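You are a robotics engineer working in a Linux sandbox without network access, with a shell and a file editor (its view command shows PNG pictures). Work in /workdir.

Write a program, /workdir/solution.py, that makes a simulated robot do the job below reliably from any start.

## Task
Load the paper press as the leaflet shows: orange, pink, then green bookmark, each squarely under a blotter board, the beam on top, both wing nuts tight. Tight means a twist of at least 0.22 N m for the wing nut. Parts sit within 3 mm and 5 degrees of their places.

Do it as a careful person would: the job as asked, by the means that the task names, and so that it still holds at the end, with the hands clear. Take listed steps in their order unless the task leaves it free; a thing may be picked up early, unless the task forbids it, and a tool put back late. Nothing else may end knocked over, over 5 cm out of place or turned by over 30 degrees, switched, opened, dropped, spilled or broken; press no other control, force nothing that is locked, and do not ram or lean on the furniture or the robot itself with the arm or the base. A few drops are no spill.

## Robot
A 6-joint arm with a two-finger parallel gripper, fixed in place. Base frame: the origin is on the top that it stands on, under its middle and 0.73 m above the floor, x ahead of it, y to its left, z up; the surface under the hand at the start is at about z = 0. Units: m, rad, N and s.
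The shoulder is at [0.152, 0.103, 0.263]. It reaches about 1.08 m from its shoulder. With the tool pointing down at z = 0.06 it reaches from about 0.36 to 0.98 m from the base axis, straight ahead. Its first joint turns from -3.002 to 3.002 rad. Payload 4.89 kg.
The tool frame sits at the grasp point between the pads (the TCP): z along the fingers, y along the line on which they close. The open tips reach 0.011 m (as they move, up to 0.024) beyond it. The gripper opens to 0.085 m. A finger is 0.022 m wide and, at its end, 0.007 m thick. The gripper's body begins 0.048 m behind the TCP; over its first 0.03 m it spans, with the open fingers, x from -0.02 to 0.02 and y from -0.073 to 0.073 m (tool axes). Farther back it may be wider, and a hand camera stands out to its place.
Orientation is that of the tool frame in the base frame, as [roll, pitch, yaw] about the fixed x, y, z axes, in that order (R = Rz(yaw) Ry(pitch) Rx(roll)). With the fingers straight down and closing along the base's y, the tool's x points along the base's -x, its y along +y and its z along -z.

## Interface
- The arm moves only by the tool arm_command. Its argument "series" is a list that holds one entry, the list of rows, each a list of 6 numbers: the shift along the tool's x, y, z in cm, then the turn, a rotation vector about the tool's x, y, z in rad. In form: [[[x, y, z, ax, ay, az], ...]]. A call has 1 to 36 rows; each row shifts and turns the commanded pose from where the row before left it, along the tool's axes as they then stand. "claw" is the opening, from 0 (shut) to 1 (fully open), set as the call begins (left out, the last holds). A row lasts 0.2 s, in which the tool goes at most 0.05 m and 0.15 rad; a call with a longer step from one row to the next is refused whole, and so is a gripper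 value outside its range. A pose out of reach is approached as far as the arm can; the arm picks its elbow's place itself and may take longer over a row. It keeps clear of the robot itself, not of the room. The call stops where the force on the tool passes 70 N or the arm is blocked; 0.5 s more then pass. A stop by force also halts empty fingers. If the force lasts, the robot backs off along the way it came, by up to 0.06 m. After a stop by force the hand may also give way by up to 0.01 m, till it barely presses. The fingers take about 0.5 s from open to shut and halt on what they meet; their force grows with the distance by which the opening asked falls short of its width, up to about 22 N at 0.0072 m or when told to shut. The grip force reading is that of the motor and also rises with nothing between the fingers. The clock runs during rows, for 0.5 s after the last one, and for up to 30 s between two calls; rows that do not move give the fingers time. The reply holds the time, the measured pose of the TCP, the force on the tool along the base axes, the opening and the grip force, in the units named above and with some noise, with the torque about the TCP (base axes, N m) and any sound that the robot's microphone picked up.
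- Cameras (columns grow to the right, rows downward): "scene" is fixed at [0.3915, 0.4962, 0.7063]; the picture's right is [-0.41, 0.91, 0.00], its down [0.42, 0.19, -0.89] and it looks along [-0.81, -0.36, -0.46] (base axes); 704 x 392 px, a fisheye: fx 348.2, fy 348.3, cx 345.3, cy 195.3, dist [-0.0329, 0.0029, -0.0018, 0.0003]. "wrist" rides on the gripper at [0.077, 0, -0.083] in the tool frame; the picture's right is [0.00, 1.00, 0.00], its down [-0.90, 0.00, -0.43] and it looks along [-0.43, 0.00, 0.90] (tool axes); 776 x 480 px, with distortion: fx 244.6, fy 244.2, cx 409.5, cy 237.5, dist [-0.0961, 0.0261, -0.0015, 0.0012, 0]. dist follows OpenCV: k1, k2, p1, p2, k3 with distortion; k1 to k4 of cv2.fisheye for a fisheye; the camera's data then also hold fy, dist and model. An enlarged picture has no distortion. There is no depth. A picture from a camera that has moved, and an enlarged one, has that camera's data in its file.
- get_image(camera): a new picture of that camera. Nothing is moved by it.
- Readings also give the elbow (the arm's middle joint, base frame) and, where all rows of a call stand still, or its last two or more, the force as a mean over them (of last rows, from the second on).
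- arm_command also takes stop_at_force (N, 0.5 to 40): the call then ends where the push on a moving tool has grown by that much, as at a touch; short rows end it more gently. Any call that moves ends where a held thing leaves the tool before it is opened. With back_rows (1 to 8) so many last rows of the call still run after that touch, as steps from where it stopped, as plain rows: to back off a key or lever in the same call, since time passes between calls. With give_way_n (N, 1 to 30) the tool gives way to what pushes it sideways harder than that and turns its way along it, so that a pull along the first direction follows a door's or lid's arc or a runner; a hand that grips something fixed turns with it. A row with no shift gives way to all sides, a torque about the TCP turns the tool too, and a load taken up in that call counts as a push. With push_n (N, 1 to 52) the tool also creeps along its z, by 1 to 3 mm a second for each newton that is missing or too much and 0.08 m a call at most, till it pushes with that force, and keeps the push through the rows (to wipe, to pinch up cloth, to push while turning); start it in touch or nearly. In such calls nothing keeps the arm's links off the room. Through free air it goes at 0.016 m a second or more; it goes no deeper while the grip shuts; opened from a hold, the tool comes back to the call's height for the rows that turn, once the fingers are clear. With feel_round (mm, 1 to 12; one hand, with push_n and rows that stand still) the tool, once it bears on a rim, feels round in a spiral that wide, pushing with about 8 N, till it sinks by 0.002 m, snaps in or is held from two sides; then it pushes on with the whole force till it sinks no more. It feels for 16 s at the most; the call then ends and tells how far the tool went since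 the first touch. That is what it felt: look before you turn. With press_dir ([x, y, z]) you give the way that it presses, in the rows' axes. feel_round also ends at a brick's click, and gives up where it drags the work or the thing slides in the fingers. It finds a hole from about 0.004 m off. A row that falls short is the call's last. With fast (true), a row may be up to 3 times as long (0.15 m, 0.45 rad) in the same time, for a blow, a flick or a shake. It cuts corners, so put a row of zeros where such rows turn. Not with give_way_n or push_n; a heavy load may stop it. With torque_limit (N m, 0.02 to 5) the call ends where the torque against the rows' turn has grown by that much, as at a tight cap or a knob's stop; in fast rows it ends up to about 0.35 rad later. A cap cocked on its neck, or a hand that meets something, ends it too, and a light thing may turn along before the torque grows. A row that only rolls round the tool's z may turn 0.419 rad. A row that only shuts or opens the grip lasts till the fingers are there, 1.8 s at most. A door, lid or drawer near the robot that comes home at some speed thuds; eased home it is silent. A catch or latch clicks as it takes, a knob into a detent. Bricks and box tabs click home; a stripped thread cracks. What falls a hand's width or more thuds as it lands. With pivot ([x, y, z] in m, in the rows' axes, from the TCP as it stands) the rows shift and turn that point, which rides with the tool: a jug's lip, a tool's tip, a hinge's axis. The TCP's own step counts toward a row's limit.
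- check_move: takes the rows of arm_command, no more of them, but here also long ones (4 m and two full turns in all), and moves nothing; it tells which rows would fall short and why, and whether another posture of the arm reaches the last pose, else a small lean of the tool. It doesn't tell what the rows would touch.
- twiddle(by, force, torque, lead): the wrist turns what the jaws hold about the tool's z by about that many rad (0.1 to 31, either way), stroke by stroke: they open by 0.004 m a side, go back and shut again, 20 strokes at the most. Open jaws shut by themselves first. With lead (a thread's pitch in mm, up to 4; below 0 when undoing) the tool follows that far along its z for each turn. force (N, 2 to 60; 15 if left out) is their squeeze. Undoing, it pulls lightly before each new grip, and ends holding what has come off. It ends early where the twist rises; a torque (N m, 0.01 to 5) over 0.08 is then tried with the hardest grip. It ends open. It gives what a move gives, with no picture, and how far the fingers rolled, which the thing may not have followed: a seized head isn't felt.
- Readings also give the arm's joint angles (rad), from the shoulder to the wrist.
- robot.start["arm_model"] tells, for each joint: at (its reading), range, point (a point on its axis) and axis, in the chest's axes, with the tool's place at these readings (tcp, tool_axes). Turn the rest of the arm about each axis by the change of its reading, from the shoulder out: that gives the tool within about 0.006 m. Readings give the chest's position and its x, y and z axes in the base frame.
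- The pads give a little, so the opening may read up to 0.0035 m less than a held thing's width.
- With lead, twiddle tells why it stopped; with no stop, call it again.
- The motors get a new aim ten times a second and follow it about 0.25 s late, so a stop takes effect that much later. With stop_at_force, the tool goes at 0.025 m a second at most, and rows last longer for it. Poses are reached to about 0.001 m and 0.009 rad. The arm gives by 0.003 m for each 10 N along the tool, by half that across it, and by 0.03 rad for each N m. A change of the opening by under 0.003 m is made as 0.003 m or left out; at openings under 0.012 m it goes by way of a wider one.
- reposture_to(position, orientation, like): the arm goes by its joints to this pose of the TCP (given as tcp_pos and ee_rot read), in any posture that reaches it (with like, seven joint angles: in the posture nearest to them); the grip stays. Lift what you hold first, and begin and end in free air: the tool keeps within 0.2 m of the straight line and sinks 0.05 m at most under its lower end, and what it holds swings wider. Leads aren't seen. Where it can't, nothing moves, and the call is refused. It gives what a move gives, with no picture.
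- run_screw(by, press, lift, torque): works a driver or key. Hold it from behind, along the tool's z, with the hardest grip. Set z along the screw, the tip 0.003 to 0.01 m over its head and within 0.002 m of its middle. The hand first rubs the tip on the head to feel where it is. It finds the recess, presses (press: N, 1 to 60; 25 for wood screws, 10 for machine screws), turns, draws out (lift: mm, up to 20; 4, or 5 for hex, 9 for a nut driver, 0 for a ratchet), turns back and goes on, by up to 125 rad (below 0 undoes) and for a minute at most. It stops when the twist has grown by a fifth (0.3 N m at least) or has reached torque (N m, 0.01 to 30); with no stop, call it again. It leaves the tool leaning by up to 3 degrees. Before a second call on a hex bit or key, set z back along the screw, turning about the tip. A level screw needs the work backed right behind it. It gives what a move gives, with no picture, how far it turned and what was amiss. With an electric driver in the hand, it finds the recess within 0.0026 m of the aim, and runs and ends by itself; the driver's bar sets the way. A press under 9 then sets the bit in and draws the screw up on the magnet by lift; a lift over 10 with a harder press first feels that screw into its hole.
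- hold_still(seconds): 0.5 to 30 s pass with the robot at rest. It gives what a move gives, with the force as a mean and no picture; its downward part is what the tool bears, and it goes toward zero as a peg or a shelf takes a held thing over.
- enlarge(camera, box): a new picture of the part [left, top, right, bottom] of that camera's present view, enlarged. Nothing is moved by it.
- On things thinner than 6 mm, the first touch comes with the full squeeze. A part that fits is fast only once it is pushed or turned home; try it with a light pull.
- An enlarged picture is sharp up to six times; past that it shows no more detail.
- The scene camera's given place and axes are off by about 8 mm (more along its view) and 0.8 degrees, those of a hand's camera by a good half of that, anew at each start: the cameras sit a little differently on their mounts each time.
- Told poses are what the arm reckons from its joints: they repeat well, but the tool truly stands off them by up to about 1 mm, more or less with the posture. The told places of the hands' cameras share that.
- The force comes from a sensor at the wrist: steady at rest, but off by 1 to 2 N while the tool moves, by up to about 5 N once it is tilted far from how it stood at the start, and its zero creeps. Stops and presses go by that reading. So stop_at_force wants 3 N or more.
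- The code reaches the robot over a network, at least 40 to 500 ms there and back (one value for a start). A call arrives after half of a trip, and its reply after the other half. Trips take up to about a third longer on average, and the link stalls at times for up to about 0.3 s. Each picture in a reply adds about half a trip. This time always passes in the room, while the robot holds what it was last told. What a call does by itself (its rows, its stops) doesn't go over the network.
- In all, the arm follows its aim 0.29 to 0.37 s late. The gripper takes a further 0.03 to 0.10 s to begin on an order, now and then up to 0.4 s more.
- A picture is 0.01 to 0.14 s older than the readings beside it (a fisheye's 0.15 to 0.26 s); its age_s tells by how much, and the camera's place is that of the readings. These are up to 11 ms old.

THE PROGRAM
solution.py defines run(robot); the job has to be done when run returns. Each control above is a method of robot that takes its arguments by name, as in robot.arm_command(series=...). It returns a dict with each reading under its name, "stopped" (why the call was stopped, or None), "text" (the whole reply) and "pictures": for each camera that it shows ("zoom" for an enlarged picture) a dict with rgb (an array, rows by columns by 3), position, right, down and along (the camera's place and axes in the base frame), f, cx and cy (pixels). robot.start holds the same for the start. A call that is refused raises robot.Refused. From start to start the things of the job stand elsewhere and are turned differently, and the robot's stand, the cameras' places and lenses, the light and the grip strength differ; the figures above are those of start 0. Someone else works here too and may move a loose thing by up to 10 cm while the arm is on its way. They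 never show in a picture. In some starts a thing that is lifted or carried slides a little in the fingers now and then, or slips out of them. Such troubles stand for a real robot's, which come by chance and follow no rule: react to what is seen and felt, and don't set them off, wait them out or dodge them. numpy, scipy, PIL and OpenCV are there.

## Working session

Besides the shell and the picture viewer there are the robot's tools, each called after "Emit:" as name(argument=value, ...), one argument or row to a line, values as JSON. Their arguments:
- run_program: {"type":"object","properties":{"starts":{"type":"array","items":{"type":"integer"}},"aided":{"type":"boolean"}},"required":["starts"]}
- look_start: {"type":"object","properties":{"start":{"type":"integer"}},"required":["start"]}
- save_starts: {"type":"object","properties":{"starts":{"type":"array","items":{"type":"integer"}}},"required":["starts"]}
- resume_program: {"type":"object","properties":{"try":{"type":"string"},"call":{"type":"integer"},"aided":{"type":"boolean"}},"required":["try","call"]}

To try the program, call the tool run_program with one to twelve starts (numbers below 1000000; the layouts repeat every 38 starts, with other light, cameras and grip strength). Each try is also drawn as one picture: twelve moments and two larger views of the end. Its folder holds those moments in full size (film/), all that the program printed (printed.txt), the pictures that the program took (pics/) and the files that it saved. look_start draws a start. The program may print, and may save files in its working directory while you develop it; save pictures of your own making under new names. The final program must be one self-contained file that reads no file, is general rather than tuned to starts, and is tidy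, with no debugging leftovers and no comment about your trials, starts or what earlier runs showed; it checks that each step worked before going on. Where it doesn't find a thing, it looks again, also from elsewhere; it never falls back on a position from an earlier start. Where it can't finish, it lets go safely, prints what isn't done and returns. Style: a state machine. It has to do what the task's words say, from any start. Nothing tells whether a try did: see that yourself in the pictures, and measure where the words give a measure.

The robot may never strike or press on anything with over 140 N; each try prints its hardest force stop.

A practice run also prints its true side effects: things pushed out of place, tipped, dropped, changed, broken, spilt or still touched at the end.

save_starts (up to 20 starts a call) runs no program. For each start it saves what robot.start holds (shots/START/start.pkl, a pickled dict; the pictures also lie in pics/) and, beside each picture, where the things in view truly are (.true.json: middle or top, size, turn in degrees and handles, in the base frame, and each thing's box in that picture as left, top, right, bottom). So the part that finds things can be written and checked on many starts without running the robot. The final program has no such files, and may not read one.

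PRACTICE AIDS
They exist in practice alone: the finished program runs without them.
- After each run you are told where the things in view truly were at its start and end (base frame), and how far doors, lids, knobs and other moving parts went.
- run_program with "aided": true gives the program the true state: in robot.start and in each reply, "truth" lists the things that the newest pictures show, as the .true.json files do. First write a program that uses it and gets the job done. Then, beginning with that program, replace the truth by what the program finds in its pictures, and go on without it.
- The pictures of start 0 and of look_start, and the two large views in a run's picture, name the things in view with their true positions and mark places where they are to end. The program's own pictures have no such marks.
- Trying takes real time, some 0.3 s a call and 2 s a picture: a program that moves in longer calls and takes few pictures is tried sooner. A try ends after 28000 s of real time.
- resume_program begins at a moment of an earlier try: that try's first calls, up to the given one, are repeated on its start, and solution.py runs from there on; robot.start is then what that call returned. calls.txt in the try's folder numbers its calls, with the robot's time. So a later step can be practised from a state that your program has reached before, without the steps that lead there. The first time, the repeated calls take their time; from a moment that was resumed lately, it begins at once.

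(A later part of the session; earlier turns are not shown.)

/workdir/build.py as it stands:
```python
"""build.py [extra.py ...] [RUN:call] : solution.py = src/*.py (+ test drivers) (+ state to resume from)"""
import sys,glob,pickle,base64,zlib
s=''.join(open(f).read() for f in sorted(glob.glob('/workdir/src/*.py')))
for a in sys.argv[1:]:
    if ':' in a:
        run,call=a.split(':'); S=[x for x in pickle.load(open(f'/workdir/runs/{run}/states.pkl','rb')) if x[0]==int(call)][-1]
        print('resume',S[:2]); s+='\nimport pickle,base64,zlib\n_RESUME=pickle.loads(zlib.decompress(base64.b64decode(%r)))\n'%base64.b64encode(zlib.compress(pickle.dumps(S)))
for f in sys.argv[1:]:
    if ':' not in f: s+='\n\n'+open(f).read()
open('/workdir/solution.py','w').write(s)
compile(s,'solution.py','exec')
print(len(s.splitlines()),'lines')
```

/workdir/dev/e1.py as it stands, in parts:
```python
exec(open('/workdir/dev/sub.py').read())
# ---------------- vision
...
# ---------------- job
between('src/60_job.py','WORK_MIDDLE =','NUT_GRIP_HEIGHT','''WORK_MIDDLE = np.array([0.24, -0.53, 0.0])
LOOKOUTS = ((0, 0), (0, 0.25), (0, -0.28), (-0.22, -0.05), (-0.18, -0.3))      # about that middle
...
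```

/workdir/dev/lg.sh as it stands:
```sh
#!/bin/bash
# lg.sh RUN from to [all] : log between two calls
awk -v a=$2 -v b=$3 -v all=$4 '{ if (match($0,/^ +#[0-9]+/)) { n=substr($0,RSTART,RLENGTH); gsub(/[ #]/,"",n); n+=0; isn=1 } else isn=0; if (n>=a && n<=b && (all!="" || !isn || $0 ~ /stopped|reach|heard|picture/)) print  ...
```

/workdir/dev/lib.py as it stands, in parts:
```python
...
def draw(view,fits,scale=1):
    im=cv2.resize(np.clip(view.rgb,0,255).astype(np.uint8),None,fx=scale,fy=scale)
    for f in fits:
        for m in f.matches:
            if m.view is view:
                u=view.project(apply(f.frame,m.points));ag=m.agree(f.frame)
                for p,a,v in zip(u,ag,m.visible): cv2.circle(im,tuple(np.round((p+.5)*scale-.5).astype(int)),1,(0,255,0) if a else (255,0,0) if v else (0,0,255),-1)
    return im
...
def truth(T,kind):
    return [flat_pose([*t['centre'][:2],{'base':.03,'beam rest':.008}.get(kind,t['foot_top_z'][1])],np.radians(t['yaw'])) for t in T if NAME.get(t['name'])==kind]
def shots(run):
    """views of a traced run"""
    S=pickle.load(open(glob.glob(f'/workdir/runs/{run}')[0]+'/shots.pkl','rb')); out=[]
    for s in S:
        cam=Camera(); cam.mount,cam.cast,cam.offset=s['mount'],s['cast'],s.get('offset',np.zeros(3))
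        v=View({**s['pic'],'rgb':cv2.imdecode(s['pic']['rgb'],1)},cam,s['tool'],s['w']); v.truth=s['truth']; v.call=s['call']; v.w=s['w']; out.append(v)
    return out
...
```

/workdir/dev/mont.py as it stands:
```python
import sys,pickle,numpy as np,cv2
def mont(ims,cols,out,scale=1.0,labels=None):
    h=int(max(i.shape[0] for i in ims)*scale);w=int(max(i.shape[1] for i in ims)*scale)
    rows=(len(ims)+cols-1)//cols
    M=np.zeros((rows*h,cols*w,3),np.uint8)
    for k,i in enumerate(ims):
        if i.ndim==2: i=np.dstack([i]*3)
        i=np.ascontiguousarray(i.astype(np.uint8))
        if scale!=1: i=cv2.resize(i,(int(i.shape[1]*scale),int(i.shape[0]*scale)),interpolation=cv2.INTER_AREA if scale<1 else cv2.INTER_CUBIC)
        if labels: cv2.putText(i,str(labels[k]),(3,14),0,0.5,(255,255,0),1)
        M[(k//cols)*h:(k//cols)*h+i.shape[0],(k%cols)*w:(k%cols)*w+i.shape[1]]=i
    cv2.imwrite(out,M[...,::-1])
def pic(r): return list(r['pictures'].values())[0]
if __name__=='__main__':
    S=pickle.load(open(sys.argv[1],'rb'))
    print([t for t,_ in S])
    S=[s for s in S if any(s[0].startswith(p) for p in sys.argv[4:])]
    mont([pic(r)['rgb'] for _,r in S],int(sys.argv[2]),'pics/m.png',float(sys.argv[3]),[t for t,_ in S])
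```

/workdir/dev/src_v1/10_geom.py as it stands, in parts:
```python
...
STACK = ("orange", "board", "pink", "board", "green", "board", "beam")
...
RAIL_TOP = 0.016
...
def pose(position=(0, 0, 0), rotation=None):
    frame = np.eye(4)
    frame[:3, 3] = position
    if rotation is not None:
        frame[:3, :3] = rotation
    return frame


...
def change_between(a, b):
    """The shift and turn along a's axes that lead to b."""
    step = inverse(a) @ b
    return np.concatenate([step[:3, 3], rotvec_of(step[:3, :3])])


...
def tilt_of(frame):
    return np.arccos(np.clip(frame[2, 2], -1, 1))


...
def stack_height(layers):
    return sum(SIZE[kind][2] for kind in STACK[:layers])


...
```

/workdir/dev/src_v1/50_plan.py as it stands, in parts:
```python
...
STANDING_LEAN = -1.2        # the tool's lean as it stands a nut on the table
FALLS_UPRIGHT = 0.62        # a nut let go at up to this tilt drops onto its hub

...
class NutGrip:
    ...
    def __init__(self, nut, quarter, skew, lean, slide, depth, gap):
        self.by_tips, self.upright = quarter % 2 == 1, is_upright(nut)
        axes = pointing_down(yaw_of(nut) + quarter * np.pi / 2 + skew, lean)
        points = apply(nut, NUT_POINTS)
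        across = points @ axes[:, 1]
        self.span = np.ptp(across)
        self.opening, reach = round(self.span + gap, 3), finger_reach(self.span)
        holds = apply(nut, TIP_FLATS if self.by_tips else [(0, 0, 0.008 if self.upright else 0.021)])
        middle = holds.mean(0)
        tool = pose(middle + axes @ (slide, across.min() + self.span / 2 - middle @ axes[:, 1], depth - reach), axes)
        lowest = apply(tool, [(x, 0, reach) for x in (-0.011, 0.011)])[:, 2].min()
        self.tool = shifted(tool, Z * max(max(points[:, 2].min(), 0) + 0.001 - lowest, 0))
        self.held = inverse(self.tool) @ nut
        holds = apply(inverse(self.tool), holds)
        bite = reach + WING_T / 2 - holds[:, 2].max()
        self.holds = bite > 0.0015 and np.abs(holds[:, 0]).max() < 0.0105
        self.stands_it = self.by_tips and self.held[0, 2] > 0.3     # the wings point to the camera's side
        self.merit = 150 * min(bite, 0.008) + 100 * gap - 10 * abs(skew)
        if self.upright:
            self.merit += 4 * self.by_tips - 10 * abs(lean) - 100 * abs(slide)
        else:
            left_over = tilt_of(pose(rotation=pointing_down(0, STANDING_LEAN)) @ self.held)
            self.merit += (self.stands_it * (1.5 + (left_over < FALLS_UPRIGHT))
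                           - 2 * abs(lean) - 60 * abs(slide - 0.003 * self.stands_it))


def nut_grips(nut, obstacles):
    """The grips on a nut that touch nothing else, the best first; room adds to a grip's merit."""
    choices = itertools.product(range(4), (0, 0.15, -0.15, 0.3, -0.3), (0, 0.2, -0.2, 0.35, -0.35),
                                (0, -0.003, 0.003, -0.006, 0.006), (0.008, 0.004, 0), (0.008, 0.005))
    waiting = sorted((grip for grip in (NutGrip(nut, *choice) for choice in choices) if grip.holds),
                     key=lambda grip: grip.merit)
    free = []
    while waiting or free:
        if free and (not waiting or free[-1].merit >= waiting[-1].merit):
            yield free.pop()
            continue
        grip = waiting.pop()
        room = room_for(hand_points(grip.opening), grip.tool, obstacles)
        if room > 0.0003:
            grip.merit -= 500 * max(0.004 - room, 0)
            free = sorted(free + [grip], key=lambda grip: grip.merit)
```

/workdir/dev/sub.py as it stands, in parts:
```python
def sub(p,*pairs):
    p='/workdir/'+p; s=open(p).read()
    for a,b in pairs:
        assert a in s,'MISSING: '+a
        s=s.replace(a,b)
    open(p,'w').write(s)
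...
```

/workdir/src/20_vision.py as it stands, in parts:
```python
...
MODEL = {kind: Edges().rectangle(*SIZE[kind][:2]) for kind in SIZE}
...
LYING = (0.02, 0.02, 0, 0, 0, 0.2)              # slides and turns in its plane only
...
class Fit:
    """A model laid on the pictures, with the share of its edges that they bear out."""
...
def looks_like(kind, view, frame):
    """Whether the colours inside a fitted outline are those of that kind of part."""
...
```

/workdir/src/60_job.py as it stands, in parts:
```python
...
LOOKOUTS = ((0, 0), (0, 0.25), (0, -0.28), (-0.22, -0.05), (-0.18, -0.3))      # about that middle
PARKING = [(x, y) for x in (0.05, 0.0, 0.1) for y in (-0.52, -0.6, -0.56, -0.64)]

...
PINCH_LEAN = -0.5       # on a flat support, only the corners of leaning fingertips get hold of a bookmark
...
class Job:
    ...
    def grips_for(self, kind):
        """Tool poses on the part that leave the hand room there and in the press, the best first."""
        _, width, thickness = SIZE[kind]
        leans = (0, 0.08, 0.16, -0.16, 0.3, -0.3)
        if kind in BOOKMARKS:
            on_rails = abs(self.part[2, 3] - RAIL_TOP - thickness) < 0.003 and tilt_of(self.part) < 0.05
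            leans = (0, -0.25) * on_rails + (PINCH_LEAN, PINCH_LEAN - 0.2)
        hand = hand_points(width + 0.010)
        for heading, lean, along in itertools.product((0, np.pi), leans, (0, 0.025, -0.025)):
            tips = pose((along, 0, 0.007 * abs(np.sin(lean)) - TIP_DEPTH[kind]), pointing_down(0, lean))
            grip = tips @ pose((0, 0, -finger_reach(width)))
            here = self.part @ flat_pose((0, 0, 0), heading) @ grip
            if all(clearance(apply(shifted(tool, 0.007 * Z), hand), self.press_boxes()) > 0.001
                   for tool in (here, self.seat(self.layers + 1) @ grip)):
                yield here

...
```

```bash
cd /workdir && grep -v "^      #" runs/032_start1/log.txt | grep -v "^>\|< fit_nut\|brass_spots\|< find_nut Fit" | cut -c1-170 | head -60; dev/lg.sh 032_start14 20 80 a | head -90
```

```text
== STATE find_press at call 0
  < find_parts [(243.2 -550.4 27.6|0.0 0.0 88.2)]  (1.3s)
  < calibrate (241.9 -544.4 29.6|0.0 0.0 87.8)  (2.0s)
  < find_press survey  (3.7s)
  < find_parts [(392.0 -811.3 23.9|0.0 0.0 92.8) (310.2 -815.2 24.0|0.0 0.0 92.8) (228.4 -819.1 24.1|0.0 0.0 92.8)]  (1.9s)
  < find_parts [(317.1 -272.6 19.3|0.0 0.0 86.2)]  (1.2s)
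  < find_parts [(398.6 -278.1 18.9|0.0 0.0 86.2)]  (1.1s)
  < find_parts [(235.6 -267.1 18.8|0.0 0.0 86.1)]  (1.3s)
  < brass_seen [[ 118. -384.   12.] [ 146. -600.   12.]]  (0.1s)
  < find_parts [(416.0 -530.4 23.7|0.0 0.0 90.1)]  (1.7s)
  < inspect (415.9 -530.4 24.9|0.0 0.0 90.2)  (0.1s)
  < survey choose  (7.5s)
== STATE find_nut at call 26
  < brass_seen [[ 118. -384.   12.] [ 146. -600.   12.]]  (0.1s)
  < inspect_nut (121.2 -376.2 8.3|89.3 -17.3 -18.8)  (2.8s)
  < find_nut take_nut  (2.9s)
== STATE take_nut at call 32
  < take_nut park_nut tips True stands True span 0.0411 (114.0 -393.2 23.4|0.0 0.0 -113.0) (0.8s)
== STATE park_nut at call 40
  < park_nut find_nut  (0.0s)
== STATE find_nut at call 47
  < inspect_nut (51.0 -608.7 -0.3|-3.0 -1.3 3.6)  (2.5s)
  < find_nut choose  (2.5s)
== STATE find_nut at call 53
  < brass_seen [[ 146. -600.   12.] [  52. -608.   12.]]  (0.1s)
  < inspect_nut (149.1 -592.8 8.2|89.9 -17.9 -18.3)  (2.9s)
  < find_nut take_nut  (3.0s)
== STATE take_nut at call 61
  < take_nut park_nut tips True stands True span 0.0410 (141.9 -609.8 23.4|0.0 0.0 -113.0) (0.8s)
== STATE park_nut at call 70
  ! park_nut SETBACK there is no room to set a wing nut down
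== STATE recover at call 70
  < recover park_nut  (0.0s)
== STATE park_nut at call 70
  ! park_nut SETBACK there is no room to set a wing nut down
== STATE recover at call 70
  < recover choose  (0.0s)
== STATE find_nut at call 72
  < inspect_nut (142.9 -600.5 8.3|84.7 -32.4 0.4)  (5.5s)
  < find_nut take_nut  (5.5s)
== STATE take_nut at call 85
  < take_nut park_nut tips True stands True span 0.0396 (136.4 -617.8 23.6|0.0 0.0 -110.9) (0.7s)
== STATE park_nut at call 95
  ! park_nut SETBACK there is no room to set a wing nut down
== STATE recover at call 95
  < recover park_nut  (0.0s)
== STATE park_nut at call 95
  ! park_nut SETBACK there is no room to set a wing nut down
== STATE recover at call 95
  < recover choose  (0.0s)
== STATE find_nut at call 97
  < inspect_nut (140.5 -603.5 0.0|0.0 0.0 131.1)  (2.6s)
  < find_nut choose  (2.6s)
== STATE find_part at call 103
  < find_parts [(316.7 -274.0 18.7|0.0 0.0 86.2)]  (1.3s)
  < inspect (317.2 -272.2 18.1|0.0 0.0 86.1)  (0.2s)
  < find_part take_part  (1.5s)
== STATE take_part at call 109
Traceback (most recent call last):
  File "solution.py", line 1716, in run
 #20 picture 9
> inspect beam (413.6 -579.8 25.4|0.0 0.0 90.0)
 #23 t50.6 (368.7 -591.8 140.4|-0.0 -0.0 90.0) w60.0 g0.0 F[0.9 0.3 0.8] Tz0.010 q6 0.28 
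 #24 picture 11
 #25 t52.0 (413.1 -591.5 140.4|-0.0 -0.0 90.0) w60.0 g0.1 F[-0.5  0.4  0.1] Tz0.000 q6 0.34 
 #26 picture 12
 < inspect (414.9 -580.6 25.3|0.0 0.0 90.2)  (0.1s)
 < survey choose  (7.5s)
== STATE find_nut at call 26
> find_nut
 < brass_spots [[ 348. -552.   12.] [ 358. -630.   12.]]  (0.1s)
 < brass_seen [[ 348. -552.   12.] [ 358. -630.   12.]]  (0.1s)
> inspect_nut [ 348. -552.   12.]
 #27 t54.1 (388.1 -611.8 136.4|-0.0 -0.0 90.0) w85.3 g0.0 F[ 1.2  0.7 -0.3] Tz0.000 q6 0.30 
 #28 picture 13
 #29 t55.7 (307.4 -611.4 136.9|-0.1 -0.1 90.0) w85.3 g0.1 F[ 1.5 -0.2 -0.2] Tz-0.010 q6 0.18 
 #30 picture 14
 #31 t57.4 (347.8 -522.2 136.9|-0.0 -0.0 90.0) w85.3 g0.2 F[0.4 0.2 0.2] Tz-0.010 q6 0.28 
 #32 picture 15
 < fit_nut Fit(340.7 -549.3 17.3|77.6 53.6 57.7) s0.68 seen1.00 [0.62 0.53 0.88]  (1.9s)
 < find_nut Fit(340.7 -549.3 17.3|77.6 53.6 57.7) s0.68 seen1.00 [0.62 0.53 0.88]  (2.5s)
 < inspect_nut (340.7 -549.3 17.3|77.6 53.6 57.7)  (2.7s)
 < find_nut take_nut  (2.8s)
== STATE take_nut at call 32
> take_nut
 #34 t65.1 (368.9 -558.4 134.2|1.9 11.4 -18.3) w49.3 g0.1 F[-0.1  0.   0. ] Tz0.010 q6 2.25 
 #35 t66.8 (366.1 -558.0 56.4|1.9 11.4 -18.2) w49.3 g0.1 F[-0.1 -0.1  0.1] Tz0.020 q6 2.25 
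 #36 t69.0 (362.5 -556.3 34.4|1.9 11.4 -18.2) w49.3 g0.2 F[0.3 0.1 0.4] Tz0.010 q6 2.25 
 #37 t70.5 (362.5 -556.5 35.6|2.2 11.4 -18.2) w41.3 g12.0 F[0.4 1.9 3.2] Tz-0.010 q6 2.25
 #38 t72.1 (365.9 -558.0 54.5|2.0 11.4 -18.2) w41.3 g12.6 F[ 0.6 -0.2 -1.2] Tz-0.010 q6 2.25 
 #39 t73.2 (365.6 -557.6 74.7|2.0 11.4 -18.2) w41.3 g25.3 F[ 0.3  0.2 -1.1] Tz-0.010 q6 2.25 
 < take_nut park_nut tips True stands True span 0.0411 (361.7 -556.3 34.9|1.8 11.4 -18.3) (0.9s)
== STATE park_nut at call 39
> park_nut
 #41 t77.7 (49.5 -535.4 129.6|0.2 0.3 89.8) w41.3 g25.0 F[ 0.9 -0.2 -0.3] Tz0.000 q6 -0.27 
 #42 t80.9 (50.4 -535.2 39.2|53.4 -53.5 78.1) w41.3 g25.8 F[-1.7 -1.   2.1] Tz-0.190 q6 -0.07 
 #43 t83.7 (49.9 -535.9 24.4|53.5 -53.6 78.0) w41.3 g25.2 F[-1.6 -0.6  4.5] Tz-0.180 q6 -0.07 
 #44 t84.6 (49.9 -536.0 24.4|53.5 -53.6 78.0) w41.3 g25.0 F[-1.6 -0.7  4.4] Tz-0.190 q6 -0.07 
 #45 t86.2 (49.7 -536.6 23.4|53.4 -53.5 78.1) w57.3 g0.0 F[-2.2 -0.9  1.7] Tz-0.250 q6 -0.07
 #46 t87.9 (49.9 -536.2 73.1|53.4 -53.5 78.1) w57.3 g0.0 F[-1.8 -0.1  1.4] Tz-0.250 q6 -0.07 
 < park_nut find_nut  (0.0s)
== STATE find_nut at call 46
> find_nut
> inspect_nut [  50. -520.    9.]
 #47 t91.1 (91.2 -580.3 134.0|-0.0 0.2 90.0) w85.3 g0.0 F[1.  0.8 0.1] Tz0.000 q6 -0.18 
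 #48 picture 16
 #49 t92.6 (10.3 -580.5 134.8|-0.0 0.2 90.0) w85.3 g0.0 F[0.8 0.  0.4] Tz0.010 q6 -0.32 
 #50 picture 17
 #51 t94.4 (49.6 -489.2 133.8|0.1 0.3 90.0) w85.3 g0.2 F[ 0.4 -0.9  0.3] Tz0.010 q6 -0.30 
 #52 picture 18
 < fit_nut Fit(46.5 -522.6 -0.5|-2.0 -0.7 -8.4) s0.68 seen1.00 [0.59 0.77 0.75]  (1.5s)
 < fit_nut Fit(46.5 -522.1 0.0|0.0 0.0 -9.4) s0.58 seen1.00 [0.63 0.65 0.43]  (0.1s)
 < find_nut Fit(46.5 -522.1 0.0|0.0 0.0 -9.4) s0.58 seen1.00 [0.63 0.65 0.43]  (2.1s)
 < inspect_nut (46.5 -522.1 0.0|0.0 0.0 -9.4)  (2.2s)
 < find_nut choose  (2.2s)
== STATE find_nut at call 52
> find_nut
 #53 t100.6 (330.0 -529.8 330.8|35.7 -0.1 176.2) w85.3 g0.0 F[-0.3 -0.9 -0.3] Tz-0.060 q6 -1.15 
 #54 picture 19
 < brass_spots [[  48. -520.   12.]]  (0.1s)
 < brass_seen [[  48. -520.   12.]]  (0.1s)
 #55 t103.2 (329.3 -279.5 329.1|35.6 0.0 176.4) w85.3 g0.1 F[ 0.2 -1.  -0.2] Tz-0.050 q6 -0.91 
 #56 picture 20
 < brass_spots [[  50. -520.   12.] [ 302. -384.   12.]]  (0.1s)
 < brass_seen [[  50. -520.   12.] [ 302. -384.   12.]]  (0.1s)
> inspect_nut [ 302. -384.   12.]
 #57 t107.5 (342.1 -444.2 137.0|0.1 -0.2 90.2) w85.3 g0.0 F[0.8 0.2 0.7] Tz0.030 q6 0.30 
 #58 picture 21
 #59 t109.0 (262.2 -444.5 136.9|-0.0 -0.3 90.2) w85.3 g0.0 F[1.2 0.  0.5] Tz0.000 q6 0.14 
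 #60 picture 22
 #61 t110.8 (302.7 -353.6 136.8|-0.1 0.2 90.1) w85.3 g0.0 F[ 0.8 -0.7  0.1] Tz-0.010 q6 0.28 
 #62 picture 23
 < find_nut None  (0.2s)
 #63 picture 24
 < brass_spots [[ 296. -394.   12.]]  (0.1s)
 #64 t113.0 (336.0 -453.7 136.6|-0.0 0.1 90.1) w85.3 g0.0 F[0.9 0.1 0.6] Tz0.000 q6 0.29 
 #65 picture 25
 #66 t114.5 (256.0 -453.5 137.0|-0.2 0.1 90.1) w85.3 g0.1 F[ 1.7 -0.3 -0.3] Tz0.010 q6 0.13 
 #67 picture 26
 #68 t116.3 (295.6 -364.5 137.3|-0.1 0.2 90.1) w85.3 g0.0 F[-0.1 -0.5  0.8] Tz0.000 q6 0.26 
 #69 picture 27
```

```bash
cd /workdir && dev/lg.sh 032_start14 70 90 a | head -50; python - <<'EOF'
exec(open('/workdir/dev/lib.py').read())
V=shots('032_start14')
for v in V:
    for t in v.truth or []:
        if t['name'] in('beam rest',): print(v.call,t['centre'],end='; ')
print()
print(V[5].truth[0])
mont([V[i].rgb for i in (2,13,19,21)],2,'/workdir/pics/m.png',.8,(2,13,19,21))
EOF
```

```text
 #70 picture 28
 < brass_spots [[ 298. -390.   12.]]  (0.1s)
 < inspect_nut None  (0.9s)
 #71 t120.9 (307.4 -761.4 329.6|36.0 -0.2 176.3) w85.3 g0.0 F[ 0.4 -0.5 -0.2] Tz-0.030 q6 -1.29 
 #72 picture 29
 < brass_spots [[ 356. -632.   12.]]  (0.1s)
 < brass_seen [[ 356. -632.   12.]]  (0.1s)
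> inspect_nut [ 356. -632.   12.]
 #73 t125.1 (395.5 -692.5 137.0|0.2 -0.0 89.8) w85.3 g0.0 F[0.6 0.5 0.9] Tz0.020 q6 0.28 
 #74 picture 30
 #75 t126.7 (315.9 -691.9 137.0|0.1 -0.1 89.8) w85.3 g0.1 F[1.2 0.1 0.4] Tz0.000 q6 0.17 
 #76 picture 31
 #77 t128.4 (356.6 -601.6 137.0|0.1 0.0 89.9) w85.3 g0.0 F[ 1.1 -0.2  0.4] Tz0.000 q6 0.26 
 #78 picture 32
 < fit_nut Fit(355.3 -634.7 9.4|0.8 0.3 90.8) s0.70 seen1.00 [0.84 0.62 0.54]  (1.8s)
 < fit_nut Fit(355.4 -634.7 9.4|0.0 0.0 90.9) s0.66 seen1.00 [0.85 0.59 0.41]  (0.1s)
 < find_nut Fit(355.4 -634.7 9.4|0.0 0.0 90.9) s0.66 seen1.00 [0.85 0.59 0.41]  (2.5s)
 < inspect_nut (355.4 -634.7 9.4|0.0 0.0 90.9)  (2.7s)
 < find_nut choose  (4.0s)
== STATE find_part at call 78
> find_part
 < find_parts [(307.6 -336.7 21.7|0.0 0.0 85.8)]  (1.2s)
> inspect orange (307.6 -336.7 21.7|0.0 0.0 85.8)
 #79 t134.7 (262.4 -345.0 139.4|-0.1 0.1 85.8) w66.0 g0.1 F[ 1.  -1.   0.5] Tz0.000 q6 0.26 
 #80 picture 33
 #81 t136.1 (306.8 -349.1 139.9|-0.1 0.1 85.8) w66.0 g0.1 F[0.1 0.1 0.4] Tz0.000 q6 0.37 
 #82 picture 34
 < inspect (308.1 -336.0 18.4|0.0 0.0 85.9)  (0.1s)
 < find_part take_part  (1.4s)
== STATE take_part at call 82
> take_part
Traceback (most recent call last):
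 File "solution.py", line 1716, in run
 try: _run(_Count(robot))
 ~~~~^^^^^^^^^^^^^^^
 File "solution.py", line 1625, in run
 state = state()
 File "solution.py", line 1710, in g
 _STATES.append((_N[0],name,_freeze(s))); _log('== STATE',name,'at call',_N[0]); return f(s)
 ~^^^
 File "solution.py", line 1665, in g
 try: r=f(*a,**k)
 ~^^^^^^^^
 File "solution.py", line 1266, in take_part
 grip = next((g for g in self.grips_for(kind) if self.is_untried(g) and arm.can_come_to(g)), None)
 File "solution.py", line 1266, in <genexpr>
 grip = next((g for g in self.grips_for(kind) if self.is_untried(g) and arm.can_come_to(g)), None)
 ~~~~~~~~~~~~~~^^^^^^
 File "solution.py", line 1252, in grips_for
 leans = (0, -0.25) * on_rails + (PINCH_LEAN, PINCH_LEAN - 0.2)
0 [0.385, -0.58, 0.008]; 4 [0.385, -0.58, 0.008]; 6 [0.385, -0.58, 0.008]; 8 [0.385, -0.58, 0.008]; 10 [0.385, -0.58, 0.008]; 12 [0.385, -0.58, 0.008]; 14 [0.385, -0.58, 0.008]; 16 [0.385, -0.58, 0.008]; 18 [0.385, -0.58, 0.008]; 20 [0.385, -0.58, 0.008]; 22 [0.385, -0.58, 0.008]; 24 [0.385, -0.58, 0.008]; 26 [0.385, -0.58, 0.008]; 28 [0.385, -0.58, 0.008]; 30 [0.385, -0.58, 0.008]; 32 [0.385, -0.58, 0.008]; 48 [0.384, -0.584, 0.008]; 50 [0.384, -0.584, 0.008]; 52 [0.384, -0.584, 0.008]; 54 [0.384, -0.584, 0.008]; 56 [0.384, -0.584, 0.008]; 58 [0.384, -0.584, 0.008]; 60 [0.384, -0.584, 0.008]; 62 [0.384, -0.584, 0.008]; 63 [0.384, -0.584, 0.008]; 65 [0.384, -0.584, 0.008]; 67 [0.384, -0.584, 0.008]; 69 [0.384, -0.584, 0.008]; 70 [0.384, -0.584, 0.008]; 72 [0.384, -0.584, 0.008]; 74 [0.384, -0.584, 0.008]; 76 [0.384, -0.584, 0.008]; 78 [0.384, -0.584, 0.008]; 80 [0.384, -0.584, 0.008]; 82 [0.384, -0.584, 0.008]; 
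{'name': 'press base', 'centre': [0.245, -0.598, 0.046], 'size': [0.25, 0.09, 0.092], 'yaw': -89.0, 'tilt': 0, 'foot_top_z': [0.0, 0.092]}
```

View /workdir/pics/m.png

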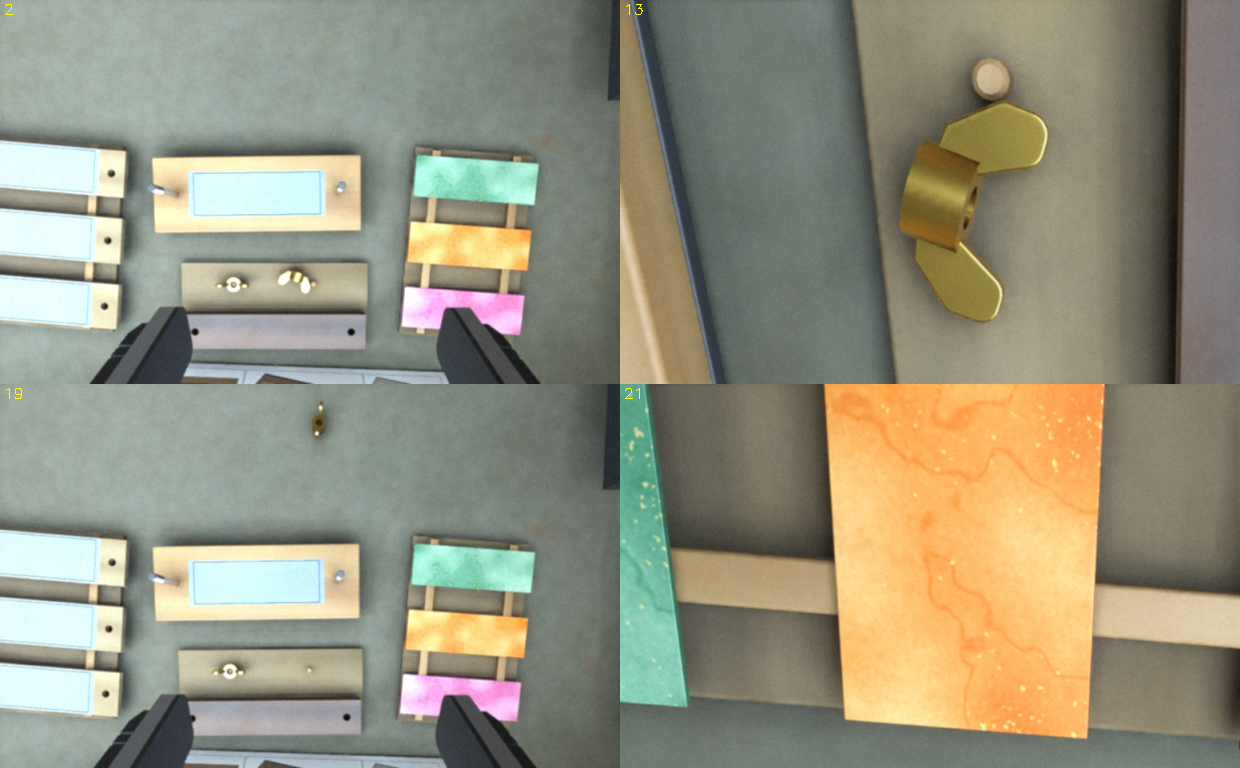

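```bash
cd /workdir && cat > dev/e2.py <<'EOF'
exec(open('/workdir/dev/sub.py').read())
sub('src/50_plan.py',
('FALLS_UPRIGHT = 0.62        # a nut let go at up to this tilt drops onto its hub','FALLS_UPRIGHT = 0.4         # a nut let go at up to this tilt surely drops onto its hub'),
('''            self.merit += (self.stands_it * (1.5 + (left_over < FALLS_UPRIGHT))
''','''            self.merit += (self.stands_it * np.clip(2.5 - 3 * (left_over - FALLS_UPRIGHT), 0.5, 2.5)
'''),
('(0, 0.2, -0.2, 0.35, -0.35),','(0, 0.2, -0.2, 0.35, -0.35, 0.55),'))
sub('src/60_job.py',
('''            on_rails = abs(self.part[2, 3] - RAIL_TOP - thickness) < 0.003 and tilt_of(self.part) < 0.05
            leans = (0, -0.25) * on_rails + (PINCH_LEAN, PINCH_LEAN - 0.2)
''','''            on_rails = abs(self.part[2, 3] - RAIL_TOP - thickness) < 0.003 and tilt_of(self.part) < 0.05
            leans = (0, -0.25, PINCH_LEAN) if on_rails else (PINCH_LEAN, PINCH_LEAN - 0.2)
'''),
('PARKING = [(x, y) for x in (0.05, 0.0, 0.1) for y in (-0.52, -0.6, -0.56, -0.64)]',
 '''PARKING = [(x, y) for xs in ((0.05, 0.02, -0.01, -0.04), (0.09, 0.13))
           for y in (-0.52, -0.56, -0.6, -0.64) for x in xs]'''))
EOF
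python dev/e2.py && python build.py dev/trace.py
```

```text
1720 lines
```

Emit:
run_program(
  starts=[1,11,0,14],
  aided=true,
)

```text
start 1: the program ran to its end; ended at 890 s after 551 calls; force stops 0; side effects: none; picture: runs/033_start1/film.png
truly, at the start (base frame, m): press base middle [0.241, -0.544, 0.046], turned -92.0 degrees; orange bookmark middle [0.317, -0.272, 0.017], turned -94.0 degrees; blotter board middle [0.227, -0.818, 0.02], turned -87.0 degrees; pink bookmark middle [0.399, -0.278, 0.017], turned -94.0 degrees; blotter board middle [0.309, -0.814, 0.02], turned -87.0 degrees; green bookmark middle [0.235, -0.266, 0.017], turned -94.0 degrees; blotter board middle [0.391, -0.811, 0.02], turned -87.0 degrees; press beam middle [0.415, -0.53, 0.017], turned -90.0 degrees; wing nut middle [0.144, -0.603, 0.009], turned -23.0 degrees; wing nut middle [0.117, -0.386, 0.009], turned -23.0 degrees; bookmark rest middle [0.317, -0.272, 0.008], turned -94.0 degrees; press leaflet middle [0.556, -0.534, 0.133], turned -89.0 degrees; orange t-shirt middle [0.301, 0.053, 0.036], its own corners (two of the hem, then the upper outer ends) [[0.305, -0.026, 0.005], [0.297, 0.046, 0.005], [0.399, 0.102, 0.005], [0.224, -0.002, 0.005]], the middle of its top edge [0.324, 0.137, 0.009], 21% lying open; shirt basket middle [0.31, 0.05, 0.043], turned 0.0 degrees; beam rest middle [0.385, -0.53, 0.008], turned -90.0 degrees
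truly, at the end (base frame, m): press base middle [0.241, -0.543, 0.046], turned -92.0 degrees; blotter board middle [0.241, -0.544, 0.035], turned -92.0 degrees; blotter board middle [0.241, -0.544, 0.045], turned -92.0 degrees; blotter board middle [0.241, -0.544, 0.055], turned -92.0 degrees; press beam middle [0.241, -0.544, 0.068], turned -92.0 degrees; wing nut middle [0.237, -0.64, 0.088], turned -90.0 degrees; wing nut middle [0.244, -0.446, 0.088], turned 155.0 degrees; beam rest middle [0.385, -0.53, 0.008], turned -90.0 degrees; blotter rest middle [0.309, -0.814, 0.008], turned -87.0 degrees; bookmark rest middle [0.317, -0.272, 0.008], turned -94.0 degrees; press leaflet middle [0.556, -0.534, 0.133], turned -89.0 degrees
setback: the press is not as it was left
setback: the press is not as it was left
held nut [ 2.74 -1.33 -0.25] 0.03673382615665898 0.9019607843137255 0.9152189020152884
held nut [ 0.25 -0.43 -0.04] 0.044734029208757936 0.7549019607843137 0.8807277628032345
sunk 7.218279122468766 [ 0.8  0.1 -0.2] [ 245.2 -447.4  114.8]
stroke 0 3.14 z 54.38 T 0.00 w 40.7 [-4.  -0.8  4.3] 
stroke 0 3.15 z 53.75 T 0.01 w 40.7 [-3.4  3.5  3.6] 
stroke 0 3.14 z 53.12 T 0.01 w 40.7 [-0.4 -0.2 -0.3] 
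stroke 0 3.14 z 52.50 T 0.01 w 40.7 [-0.5 -0.5  0. ] 
stroke 0 3.14 z 51.87 T 0.02 w 40.7 [ 0.3 -0.4 -0.2] 
stroke 0 3.15 z 51.25 T 0.03 w 40.7 [-4.   2.1  1. ] 
stroke 0 3.15 z 50.62 T 0.03 w 40.7 [ 0.4 -0.5 -0.6] 
stroke 0 3.15 z 50.00 T 0.03 w 40.7 [-3.5  3.1  0.3] 
stroke 0 3.15 z 49.37 T 0.04 w 40.7 [-1.   2.4 -0.4] 
stroke 0 3.14 z 48.74 T 0.04 w 40.7 [-0.5  3.2  1. ] 
stroke 0 3.15 z 48.12 T 0.05 w 40.7 [ 0.9 -4.3 -0.2] 
held nut [ 0.83 -0.83 -0.01] 0.05381798877267928 0.8137254901960784 0.9105003523608175
sunk 6.891193536357407 [ 0.  -0.9 -2. ] [ 236.9 -639.6  114.6]
stroke 1 3.14 z 54.38 T 0.02 w 40.7 [-3.7  3.   5.3] 
stroke 1 3.14 z 53.75 T 0.04 w 40.7 [-0.6  0.   2.5] 
stroke 1 3.14 z 53.13 T -0.01 w 40.7 [ 0.1 -0.4 -0.4] 
stroke 1 3.14 z 52.50 T 0.00 w 40.7 [-0.3  0.3 -0.1] 
stroke 1 3.14 z 51.88 T 0.03 w 40.7 [ 2.7 -0.2 -0.3] 
stroke 1 3.14 z 51.25 T 0.04 w 40.7 [-3.2 -0.2  0. ] 
stroke 1 3.15 z 50.63 T -0.03 w 40.7 [-0.2 -1.1 -2.5] 
stroke 1 3.14 z 50.00 T 0.02 w 40.7 [ 0.  -0.6 -0.1] 
stroke 1 3.15 z 49.37 T 0.03 w 40.7 [ 2.8  0.1 -0.7] 
stroke 1 3.14 z 48.75 T 0.05 w 40.7 [-4.5  3.1  0.8] 
stroke 1 3.15 z 48.12 T 0.04 w 40.7 [ 0.8 -3.9 -0.3] 
stroke 1 3.14 z 47.50 T 0.06 w 24.1 [ 0.1 -1.  -0.9] 
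stroke 1 2.56 z 46.99 T 0.13 w 25.5 [-0.6 -0.1 -0.3] stopped in row 20: the torque 
stroke 0 3.13 z 47.50 T 0.08 w 24.8 [-0.4 -0.4 -3. ] 
stroke 0 1.41 z 47.22 T 0.16 w 25.2 [-1.  -0.2  0. ] stopped in row 36: the torque 
stroke 1 0.01 z 46.99 T 0.20 w 25.9 [-0.3 -2.4 -0.3] stopped in row 14: the torque 
stroke 0 -0.01 z 47.22 T 0.17 w 25.5 [-0.7 -0.2  0. ] stopped in row 14: the torque 
stroke 1 0.00 z 46.99 T 0.16 w 25.9 [-0.2  0.8 -0.2] stopped in row 14: the torque

start 11: the program ran to its end; ended at 402 s after 361 calls; force stops 0; side effects: none; picture: runs/033_start11/film.png
truly, at the start (base frame, m): press base middle [0.256, -0.44, 0.046], turned -89.0 degrees; orange bookmark middle [0.294, -0.173, 0.017], turned -95.0 degrees; blotter board middle [0.219, -0.728, 0.02], turned -86.0 degrees; pink bookmark middle [0.376, -0.181, 0.017], turned -95.0 degrees; blotter board middle [0.301, -0.722, 0.02], turned -86.0 degrees; green bookmark middle [0.212, -0.166, 0.017], turned -95.0 degrees; blotter board middle [0.383, -0.716, 0.02], turned -86.0 degrees; press beam middle [0.419, -0.428, 0.017], turned -87.0 degrees; wing nut middle [0.135, -0.447, 0.009], turned 53.0 degrees; wing nut middle [0.07, -0.492, 0.009], turned -33.0 degrees; beam rest middle [0.389, -0.429, 0.008], turned -87.0 degrees; bookmark rest middle [0.294, -0.173, 0.008], turned -95.0 degrees
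truly, at the end (base frame, m): press base middle [0.256, -0.44, 0.046], turned -89.0 degrees; blotter board middle [0.219, -0.728, 0.02], turned -86.0 degrees; blotter board middle [0.256, -0.44, 0.046], turned -89.0 degrees; green bookmark middle [0.212, -0.166, 0.017], turned -95.0 degrees; blotter board middle [0.256, -0.441, 0.036], turned -89.0 degrees; press beam middle [0.419, -0.428, 0.017], turned -87.0 degrees; wing nut middle [0.05, -0.603, 0.011], turned 179.0 degrees; wing nut middle [0.05, -0.527, 0.011], turned -179.0 degrees; bookmark rest middle [0.294, -0.173, 0.008], turned -95.0 degrees; beam rest middle [0.389, -0.429, 0.008], turned -87.0 degrees; orange t-shirt middle [0.301, 0.153, 0.036], its own corners (two of the hem, then the upper outer ends) [[0.305, 0.074, 0.005], [0.297, 0.146, 0.005], [0.399, 0.202, 0.005], [0.224, 0.098, 0.005]], the middle of its top edge [0.324, 0.237, 0.009], 21% lying open; shirt basket middle [0.31, 0.15, 0.043], turned 0.0 degrees; press leaflet middle [0.562, -0.434, 0.133], turned -90.0 degrees
setback: a pose was not reached
setback: a pose was not reached
setback: a pose was not reached
setback: a pose was not reached
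setback: a pose was not reached
setback: a pose was not reached
setback: a pose was not reached

start 0: the program ran to its end; ended at 946 s after 646 calls; force stops 0; side effects: none; picture: runs/033_start0/film.png
truly, at the start (base frame, m): press base middle [0.251, -0.547, 0.046], turned -87.0 degrees; orange bookmark middle [0.302, -0.271, 0.017], turned -78.0 degrees; blotter board middle [0.208, -0.827, 0.02], turned -88.0 degrees; pink bookmark middle [0.383, -0.254, 0.017], turned -78.0 degrees; blotter board middle [0.289, -0.825, 0.02], turned -88.0 degrees; green bookmark middle [0.222, -0.288, 0.017], turned -78.0 degrees; blotter board middle [0.371, -0.822, 0.02], turned -88.0 degrees; press beam middle [0.416, -0.512, 0.017], turned -85.0 degrees; wing nut middle [0.352, -0.668, 0.009], turned -85.0 degrees; wing nut middle [0.09, -0.628, 0.009], turned -162.0 degrees; press leaflet middle [0.57, -0.558, 0.133], turned -91.0 degrees; bookmark rest middle [0.302, -0.271, 0.008], turned -78.0 degrees; beam rest middle [0.386, -0.514, 0.008], turned -85.0 degrees
truly, at the end (base frame, m): press base middle [0.251, -0.546, 0.046], turned -87.0 degrees; blotter board middle [0.251, -0.547, 0.056], turned -87.0 degrees; blotter board middle [0.251, -0.546, 0.046], turned -87.0 degrees; blotter board middle [0.252, -0.546, 0.036], turned -87.0 degrees; press beam middle [0.252, -0.547, 0.069], turned -88.0 degrees; wing nut middle [0.05, -0.627, 0.011], turned 89.0 degrees; wing nut middle [0.247, -0.449, 0.089], turned -120.0 degrees; blotter rest middle [0.29, -0.825, 0.008], turned -88.0 degrees
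setback: the part left the fingers
setback: stopped in row 8: the held thing left the tool
setback: the fingers came down on something at the board
setback: the fingers came down on something at the board
setback: the press is not as it was left
held nut [-0.86  0.23 -0.04] 0.05101998977829652 0.73 0.9003508771929825
sunk 6.631217664241268 [0.1 0.  0.6] [ 247.7 -449.5  115. ]
stroke 0 3.14 z 54.38 T 0.08 w 40.8 [-0.4  1.3  5.6] 
stroke 0 3.14 z 53.75 T 0.07 w 40.8 [ 3.4 -1.1  2.4] 
stroke 0 3.14 z 53.13 T 0.05 w 40.8 [ 1.2 -3.4 -0.9] 
stroke 0 3.14 z 52.50 T 0.05 w 40.8 [-1.9  3.1 -0.2] 
stroke 0 3.14 z 51.88 T 0.06 w 40.8 [-4.8  0.6 -0.5] 
stroke 0 3.14 z 51.25 T 0.02 w 40.8 [-0.3 -0.1 -0.5] 
stroke 0 3.15 z 50.62 T 0.01 w 40.8 [-0.1 -0.2 -0.3] 
stroke 0 3.14 z 50.00 T 0.01 w 40.8 [-0.6  0.3 -0.1] 
stroke 0 3.14 z 49.37 T 0.04 w 40.8 [ 3.8 -2.2 -0.5] 
stroke 0 3.14 z 48.75 T 0.02 w 40.8 [ 2.6  1.5 -0.4] 
stroke 0 3.13 z 48.13 T -0.02 w 40.8 [-0.4 -0.2  0. ] 
setback: a wing nut was not found
setback: a wing nut was not found
setback: a wing nut was not found
setback: a wing nut was not found
setback: a wing nut was not found
setback: there is no room to take a wing nut
setback: a wing nut was not found

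start 14: the program ran to its end; ended at 1202 s after 804 calls; force stops 0; side effects: none; picture: runs/033_start14/film.png
truly, at the start (base frame, m): press base middle [0.245, -0.598, 0.046], turned -89.0 degrees; orange bookmark middle [0.309, -0.336, 0.017], turned -94.0 degrees; blotter board middle [0.212, -0.873, 0.02], turned -95.0 degrees; pink bookmark middle [0.39, -0.342, 0.017], turned -94.0 degrees; blotter board middle [0.294, -0.88, 0.02], turned -95.0 degrees; green bookmark middle [0.227, -0.33, 0.017], turned -94.0 degrees; blotter board middle [0.375, -0.886, 0.02], turned -95.0 degrees; press beam middle [0.415, -0.58, 0.017], turned -90.0 degrees; wing nut middle [0.352, -0.552, 0.017], turned 70.0 degrees; wing nut middle [0.357, -0.63, 0.019], turned -90.0 degrees; bookmark rest middle [0.309, -0.336, 0.008], turned -94.0 degrees; press leaflet middle [0.564, -0.57, 0.133], turned -92.0 degrees; orange t-shirt middle [0.301, 0.003, 0.036], its own corners (two of the hem, then the upper outer ends) [[0.305, -0.076, 0.005], [0.297, -0.004, 0.005], [0.399, 0.052, 0.005], [0.224, -0.052, 0.005]], the middle of its top edge [0.324, 0.087, 0.009], 21% lying open; shirt basket middle [0.31, 0.0, 0.043], turned 0.0 degrees; beam rest middle [0.385, -0.58, 0.008], turned -90.0 degrees
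truly, at the end (base frame, m): press base middle [0.245, -0.597, 0.046], turned -89.0 degrees; blotter board middle [0.246, -0.598, 0.035], turned -89.0 degrees; blotter board middle [0.246, -0.597, 0.045], turned -89.0 degrees; blotter board middle [0.246, -0.598, 0.055], turned -89.0 degrees; press beam middle [0.246, -0.598, 0.068], turned -89.0 degrees; wing nut middle [0.247, -0.694, 0.088], turned -90.0 degrees; wing nut middle [0.244, -0.5, 0.088], turned -26.0 degrees; beam rest middle [0.385, -0.58, 0.008], turned -90.0 degrees; blotter rest middle [0.293, -0.88, 0.008], turned -95.0 degrees; bookmark rest middle [0.309, -0.336, 0.008], turned -94.0 degrees; press leaflet middle [0.564, -0.57, 0.133], turned -92.0 degrees
setback: a wing nut was not found
setback: a wing nut was not found
setback: the press is not as it was left
setback: stopped in row 4: the held thing left the tool
setback: the board does not lie in its place
setback: the press is not as it was left
setback: the press is not as it was left
setback: stopped in row 17: the held thing left the tool
held nut [-1.31  0.14 -0.05] 0.05724442297287966 0.693069306930693 0.8843490304709142
sunk 6.045908472898168 [-0.4  0.2  1.1] [ 244.3 -500.8  116.9]
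stroke 0 3.14 z 54.38 T 0.05 w 40.8 [ 2.2 -0.7  2.9] 
stroke 0 3.14 z 53.75 T 0.03 w 40.8 [ 6.4 -0.4  2.4] 
stroke 0 3.14 z 53.13 T 0.03 w 40.8 [-3.1  1.8  1.3] 
stroke 0 3.14 z 52.50 T 0.04 w 40.8 [ 3.3 -1.5  0.4] 
stroke 0 3.14 z 51.88 T 0.05 w 40.8 [-3.3  0.8  0.7] 
stroke 0 3.14 z 51.25 T 0.04 w 40.8 [1.2 2.8 1.1] 
stroke 0 3.14 z 50.63 T 0.05 w 40.8 [ 3.9 -0.3  0.8] 
stroke 0 3.14 z 50.00 T 0.04 w 40.8 [1.1 2.1 0.9] 
stroke 0 3.14 z 49.38 T 0.03 w 40.8 [-1.8  2.8  0.8] 
stroke 0 3.14 z 48.75 T 0.04 w 40.8 [-3.6  0.3  0.7] 
stroke 0 3.15 z 48.13 T 0.05 w 40.8 [-2.1  3.5  0.3] 
setback: stopped in row 7: the held thing left the tool
held nut [ 0.2  -0.17  0.06] 0.2003577227978035 0.75 0.8521341463414634
held nut [-0.24 -1.03 -0.02] 0.047083108752309755 0.8415841584158416 0.9141234918381831
sunk 6.793953720193188 [ 0.8 -1.2  0.8] [ 246.8 -694.2  115.5]
stroke 1 3.14 z 54.37 T 0.02 w 40.8 [3.1 0.9 4.7] 
stroke 1 3.14 z 53.75 T 0.06 w 40.8 [0.8 3.6 2.5] 
stroke 1 3.15 z 53.12 T 0.04 w 40.8 [ 2.5 -3.4 -0.4] 
stroke 1 3.14 z 52.50 T 0.03 w 40.8 [ 2.6 -2.3 -0.1] 
stroke 1 3.14 z 51.87 T 0.03 w 40.8 [ 0.1 -0.4  0.1] 
stroke 1 3.14 z 51.25 T 0.01 w 40.8 [-0.2 -1.2  0.7] 
stroke 1 3.14 z 50.63 T 0.03 w 40.8 [ 0.5 -0.9 -0.3] 
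stroke 1 3.15 z 50.00 T 0.04 w 40.8 [ 3.5 -3.1  0.2] 
stroke 1 3.15 z 49.37 T 0.04 w 40.8 [-1.8  1.1 -0.3] 
stroke 1 3.14 z 48.75 T 0.05 w 40.8 [1.1 3.2 0.1] 
stroke 1 3.14 z 48.12 T 0.02 w 40.8 [0.4 0.2 0. ] 
stroke 1 3.13 z 47.50 T 0.08 w 24.5 [ 0.5 -0.1 -0.2] 
stroke 1 2.63 z 46.98 T 0.15 w 26.0 [ 0.6 -0.3 -0.4] stopped in row 22: the torque 
stroke 0 3.13 z 47.50 T 0.11 w 24.8 [ 0.3 -0.8 -3. ] 
stroke 0 1.55 z 47.19 T 0.23 w 26.7 [ 1.6 -1.2 -0.5] stopped in row 5: the torque g
stroke 1 0.02 z 46.97 T 0.21 w 26.7 [ 0.7 -2.6 -0.3] stopped in row 15: the torque 
stroke 0 -0.01 z 47.19 T 0.25 w 26.7 [-0.4 -0.4 -0.3] stopped in row 15: the torque 
stroke 1 0.01 z 46.97 T 0.27 w 27.5 [-0.1  1.4  0.2] stopped in row 15: the torque
```

```bash
cd /workdir && for r in 033_start1 033_start0 033_start14; do grep -B4 "< press_is_unchanged False" runs/$r/log.txt | cut -c1-150; done; echo; grep -B14 -m2 "! take_part\|! carry_part\|! find_part" runs/033_start11/log.txt | cut -c1-250
```

```text
      #129 t196.0 (137.0 -539.4 68.1|0.1 -0.2 88.1) w55.9 g38.7 F[-0.1  0.1 -0.8] Tz-0.010 q6 -0.07 mean force: [-0.08, 0.49, -0.93]
  < carry None  (0.0s)
      #130 picture 37
  < is_seated False  (0.0s)
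  < press_is_unchanged False  (0.1s)
--
      #252 t342.9 (136.3 -541.1 89.9|0.6 0.3 88.1) w55.9 g38.6 F[-0.2 -0.6 -1. ] Tz0.010 q6 -0.07 mean force: [-0.38, 0.31, -1.02]
  < carry None  (0.0s)
      #253 picture 75
  < is_seated False  (0.0s)
  < press_is_unchanged False  (0.1s)
      #336 t477.9 (146.7 -550.9 89.0|0.2 -0.2 92.9) w56.0 g21.2 F[-0.1  0.1 -1.2] Tz0.010 q6 -0.14 mean force: [-0.22, 1.02, -1.08]
  < carry None  (0.0s)
      #337 picture 93
  < is_seated False  (0.0s)
  < press_is_unchanged False  (0.1s)
      #165 t237.1 (141.3 -599.8 67.8|-0.0 0.3 90.6) w56.0 g26.0 F[0.9 0.  0. ] Tz0.000 q6 -0.10 mean force: [0.63, 0.63, -0.05]
  < carry None  (0.0s)
      #166 picture 69
  < is_seated False  (0.0s)
  < press_is_unchanged False  (0.1s)
--
      #213 t292.7 (141.0 -599.2 68.8|-0.1 -0.1 90.7) w56.0 g26.2 F[ 0.6  0.1 -0.4] Tz-0.020 q6 -0.10 mean force: [0.61, 0.19, -0.34]
  < carry None  (0.0s)
      #214 picture 82
  < is_seated False  (0.0s)
  < press_is_unchanged False  (0.1s)
--
      #338 t459.7 (139.4 -574.9 87.0|-0.6 -0.0 90.9) w56.0 g25.2 F[ 0.5 -0.9  0. ] Tz0.000 q6 -0.12 mean force: [0.3, 0.19, -0.13]
  < carry None  (0.0s)
      #339 picture 122
  < is_seated False  (0.0s)
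  < press_is_unchanged False  (0.1s)
```

```bash
cd /workdir && grep -n "SETBACK" runs/033_start11/log.txt | head -3; n=$(grep -n "SETBACK" runs/033_start11/log.txt | head -1 | cut -d: -f1); sed -n "$((n-22)),$((n+1))p" runs/033_start11/log.txt | cut -c1-260; cat > dev/t_side.py <<'EOF'
exec(open('/workdir/dev/lib.py').read())
ims=[]
for run,idx,layers in (('033_start1',37,1),('033_start1',75,5),('033_start0',93,5),('033_start14',69,1),('033_start14',122,5)):
    v=shots(run)[idx]; S=[s for s in pickle.load(open(f'/workdir/runs/{run}/states.pkl','rb')) if s[0]<=v.call][-1]; press=S[2][2]['press']
    kind=STACK[layers-1]; seat=press@pose((0,0,stack_height(layers)))
    f=Fit([v],MODEL[kind],seat,LYING,(3,1.5,1)); print(kind,f.score,f.sides,looks_like(kind,v,f.frame),change_between(seat,f.frame)*1e3)
    ims.append(draw(v,[f]))
mont(ims,3,'/workdir/pics/m.png',.55,range(5))
EOF
python dev/t_side.py
```

```text
386:  ! drag_part SETBACK a pose was not reached
408:  ! drag_part SETBACK a pose was not reached
430:  ! drag_part SETBACK a pose was not reached
      #188 picture 60
  < check_press View (255.3 -439.2 29.5|0.0 0.0 90.7) (0.1s)
  < is_seated True  (0.0s)
  < check_layer choose  (0.1s)
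== STATE find_part at call 188
> find_part
  < find_parts []  (1.2s)
  < find_parts [(211.8 -165.0 18.8|0.0 0.0 84.8)]  (1.2s)
> inspect green (211.8 -165.0 18.8|0.0 0.0 84.8)
      #189 t312.9 (214.1 -251.7 139.7|-0.1 -0.2 84.8) w66.3 g0.1 F[-0.1 -0.1  0.4] Tz0.000 q6 0.17 
      #190 picture 61
      #191 t314.8 (251.1 -224.7 139.6|0.0 -0.2 84.8) w66.3 g0.1 F[-0.8  0.   0. ] Tz0.010 q6 0.32 
      #192 picture 62
  < inspect (211.8 -165.3 17.2|0.0 0.0 84.8)  (0.2s)
  < find_part take_part  (2.5s)
== STATE take_part at call 192
> take_part
  < take_part drag_part  (0.1s)
== STATE drag_part at call 209
> drag_part
      #210 t320.3 (259.9 -216.8 142.1|0.0 -0.2 84.8) w0.0 g18.3 F[-0.4  0.  -0.2] Tz-0.010 q6 0.36 
      #211 t321.7 (236.1 -191.5 111.8|-0.0 0.2 84.8) w0.0 g17.9 F[ 0.  -0.3  0.6] Tz0.020 q6 0.29 out of reach, approached as far as the arm can: row 3 (row 3: the arm would meet the robot's body; short by 0.023 m and 0.0 rad)
  ! drag_part SETBACK a pose was not reached
== STATE recover at call 211
orange 0.8913043478260869 [0.75 1.   1.  ] False [ 0.19  0.19  0.    0.    0.   -4.12]
green 1.0 [1. 1. 1.] False [-0.82 -0.38  0.    0.    0.    4.39]
green 0.9130434782608695 [0.8 1.  1. ] False [ 0.15 -0.57  0.    0.    0.    2.57]
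orange 0.7906976744186046 [0.5 1.  1. ] False [-0.1   0.24  0.    0.    0.   -2.7 ]
green 0.6666666666666666 [0.47 0.64 1.  ] False [ 0.15 -0.65  0.    0.    0.   10.46]
```

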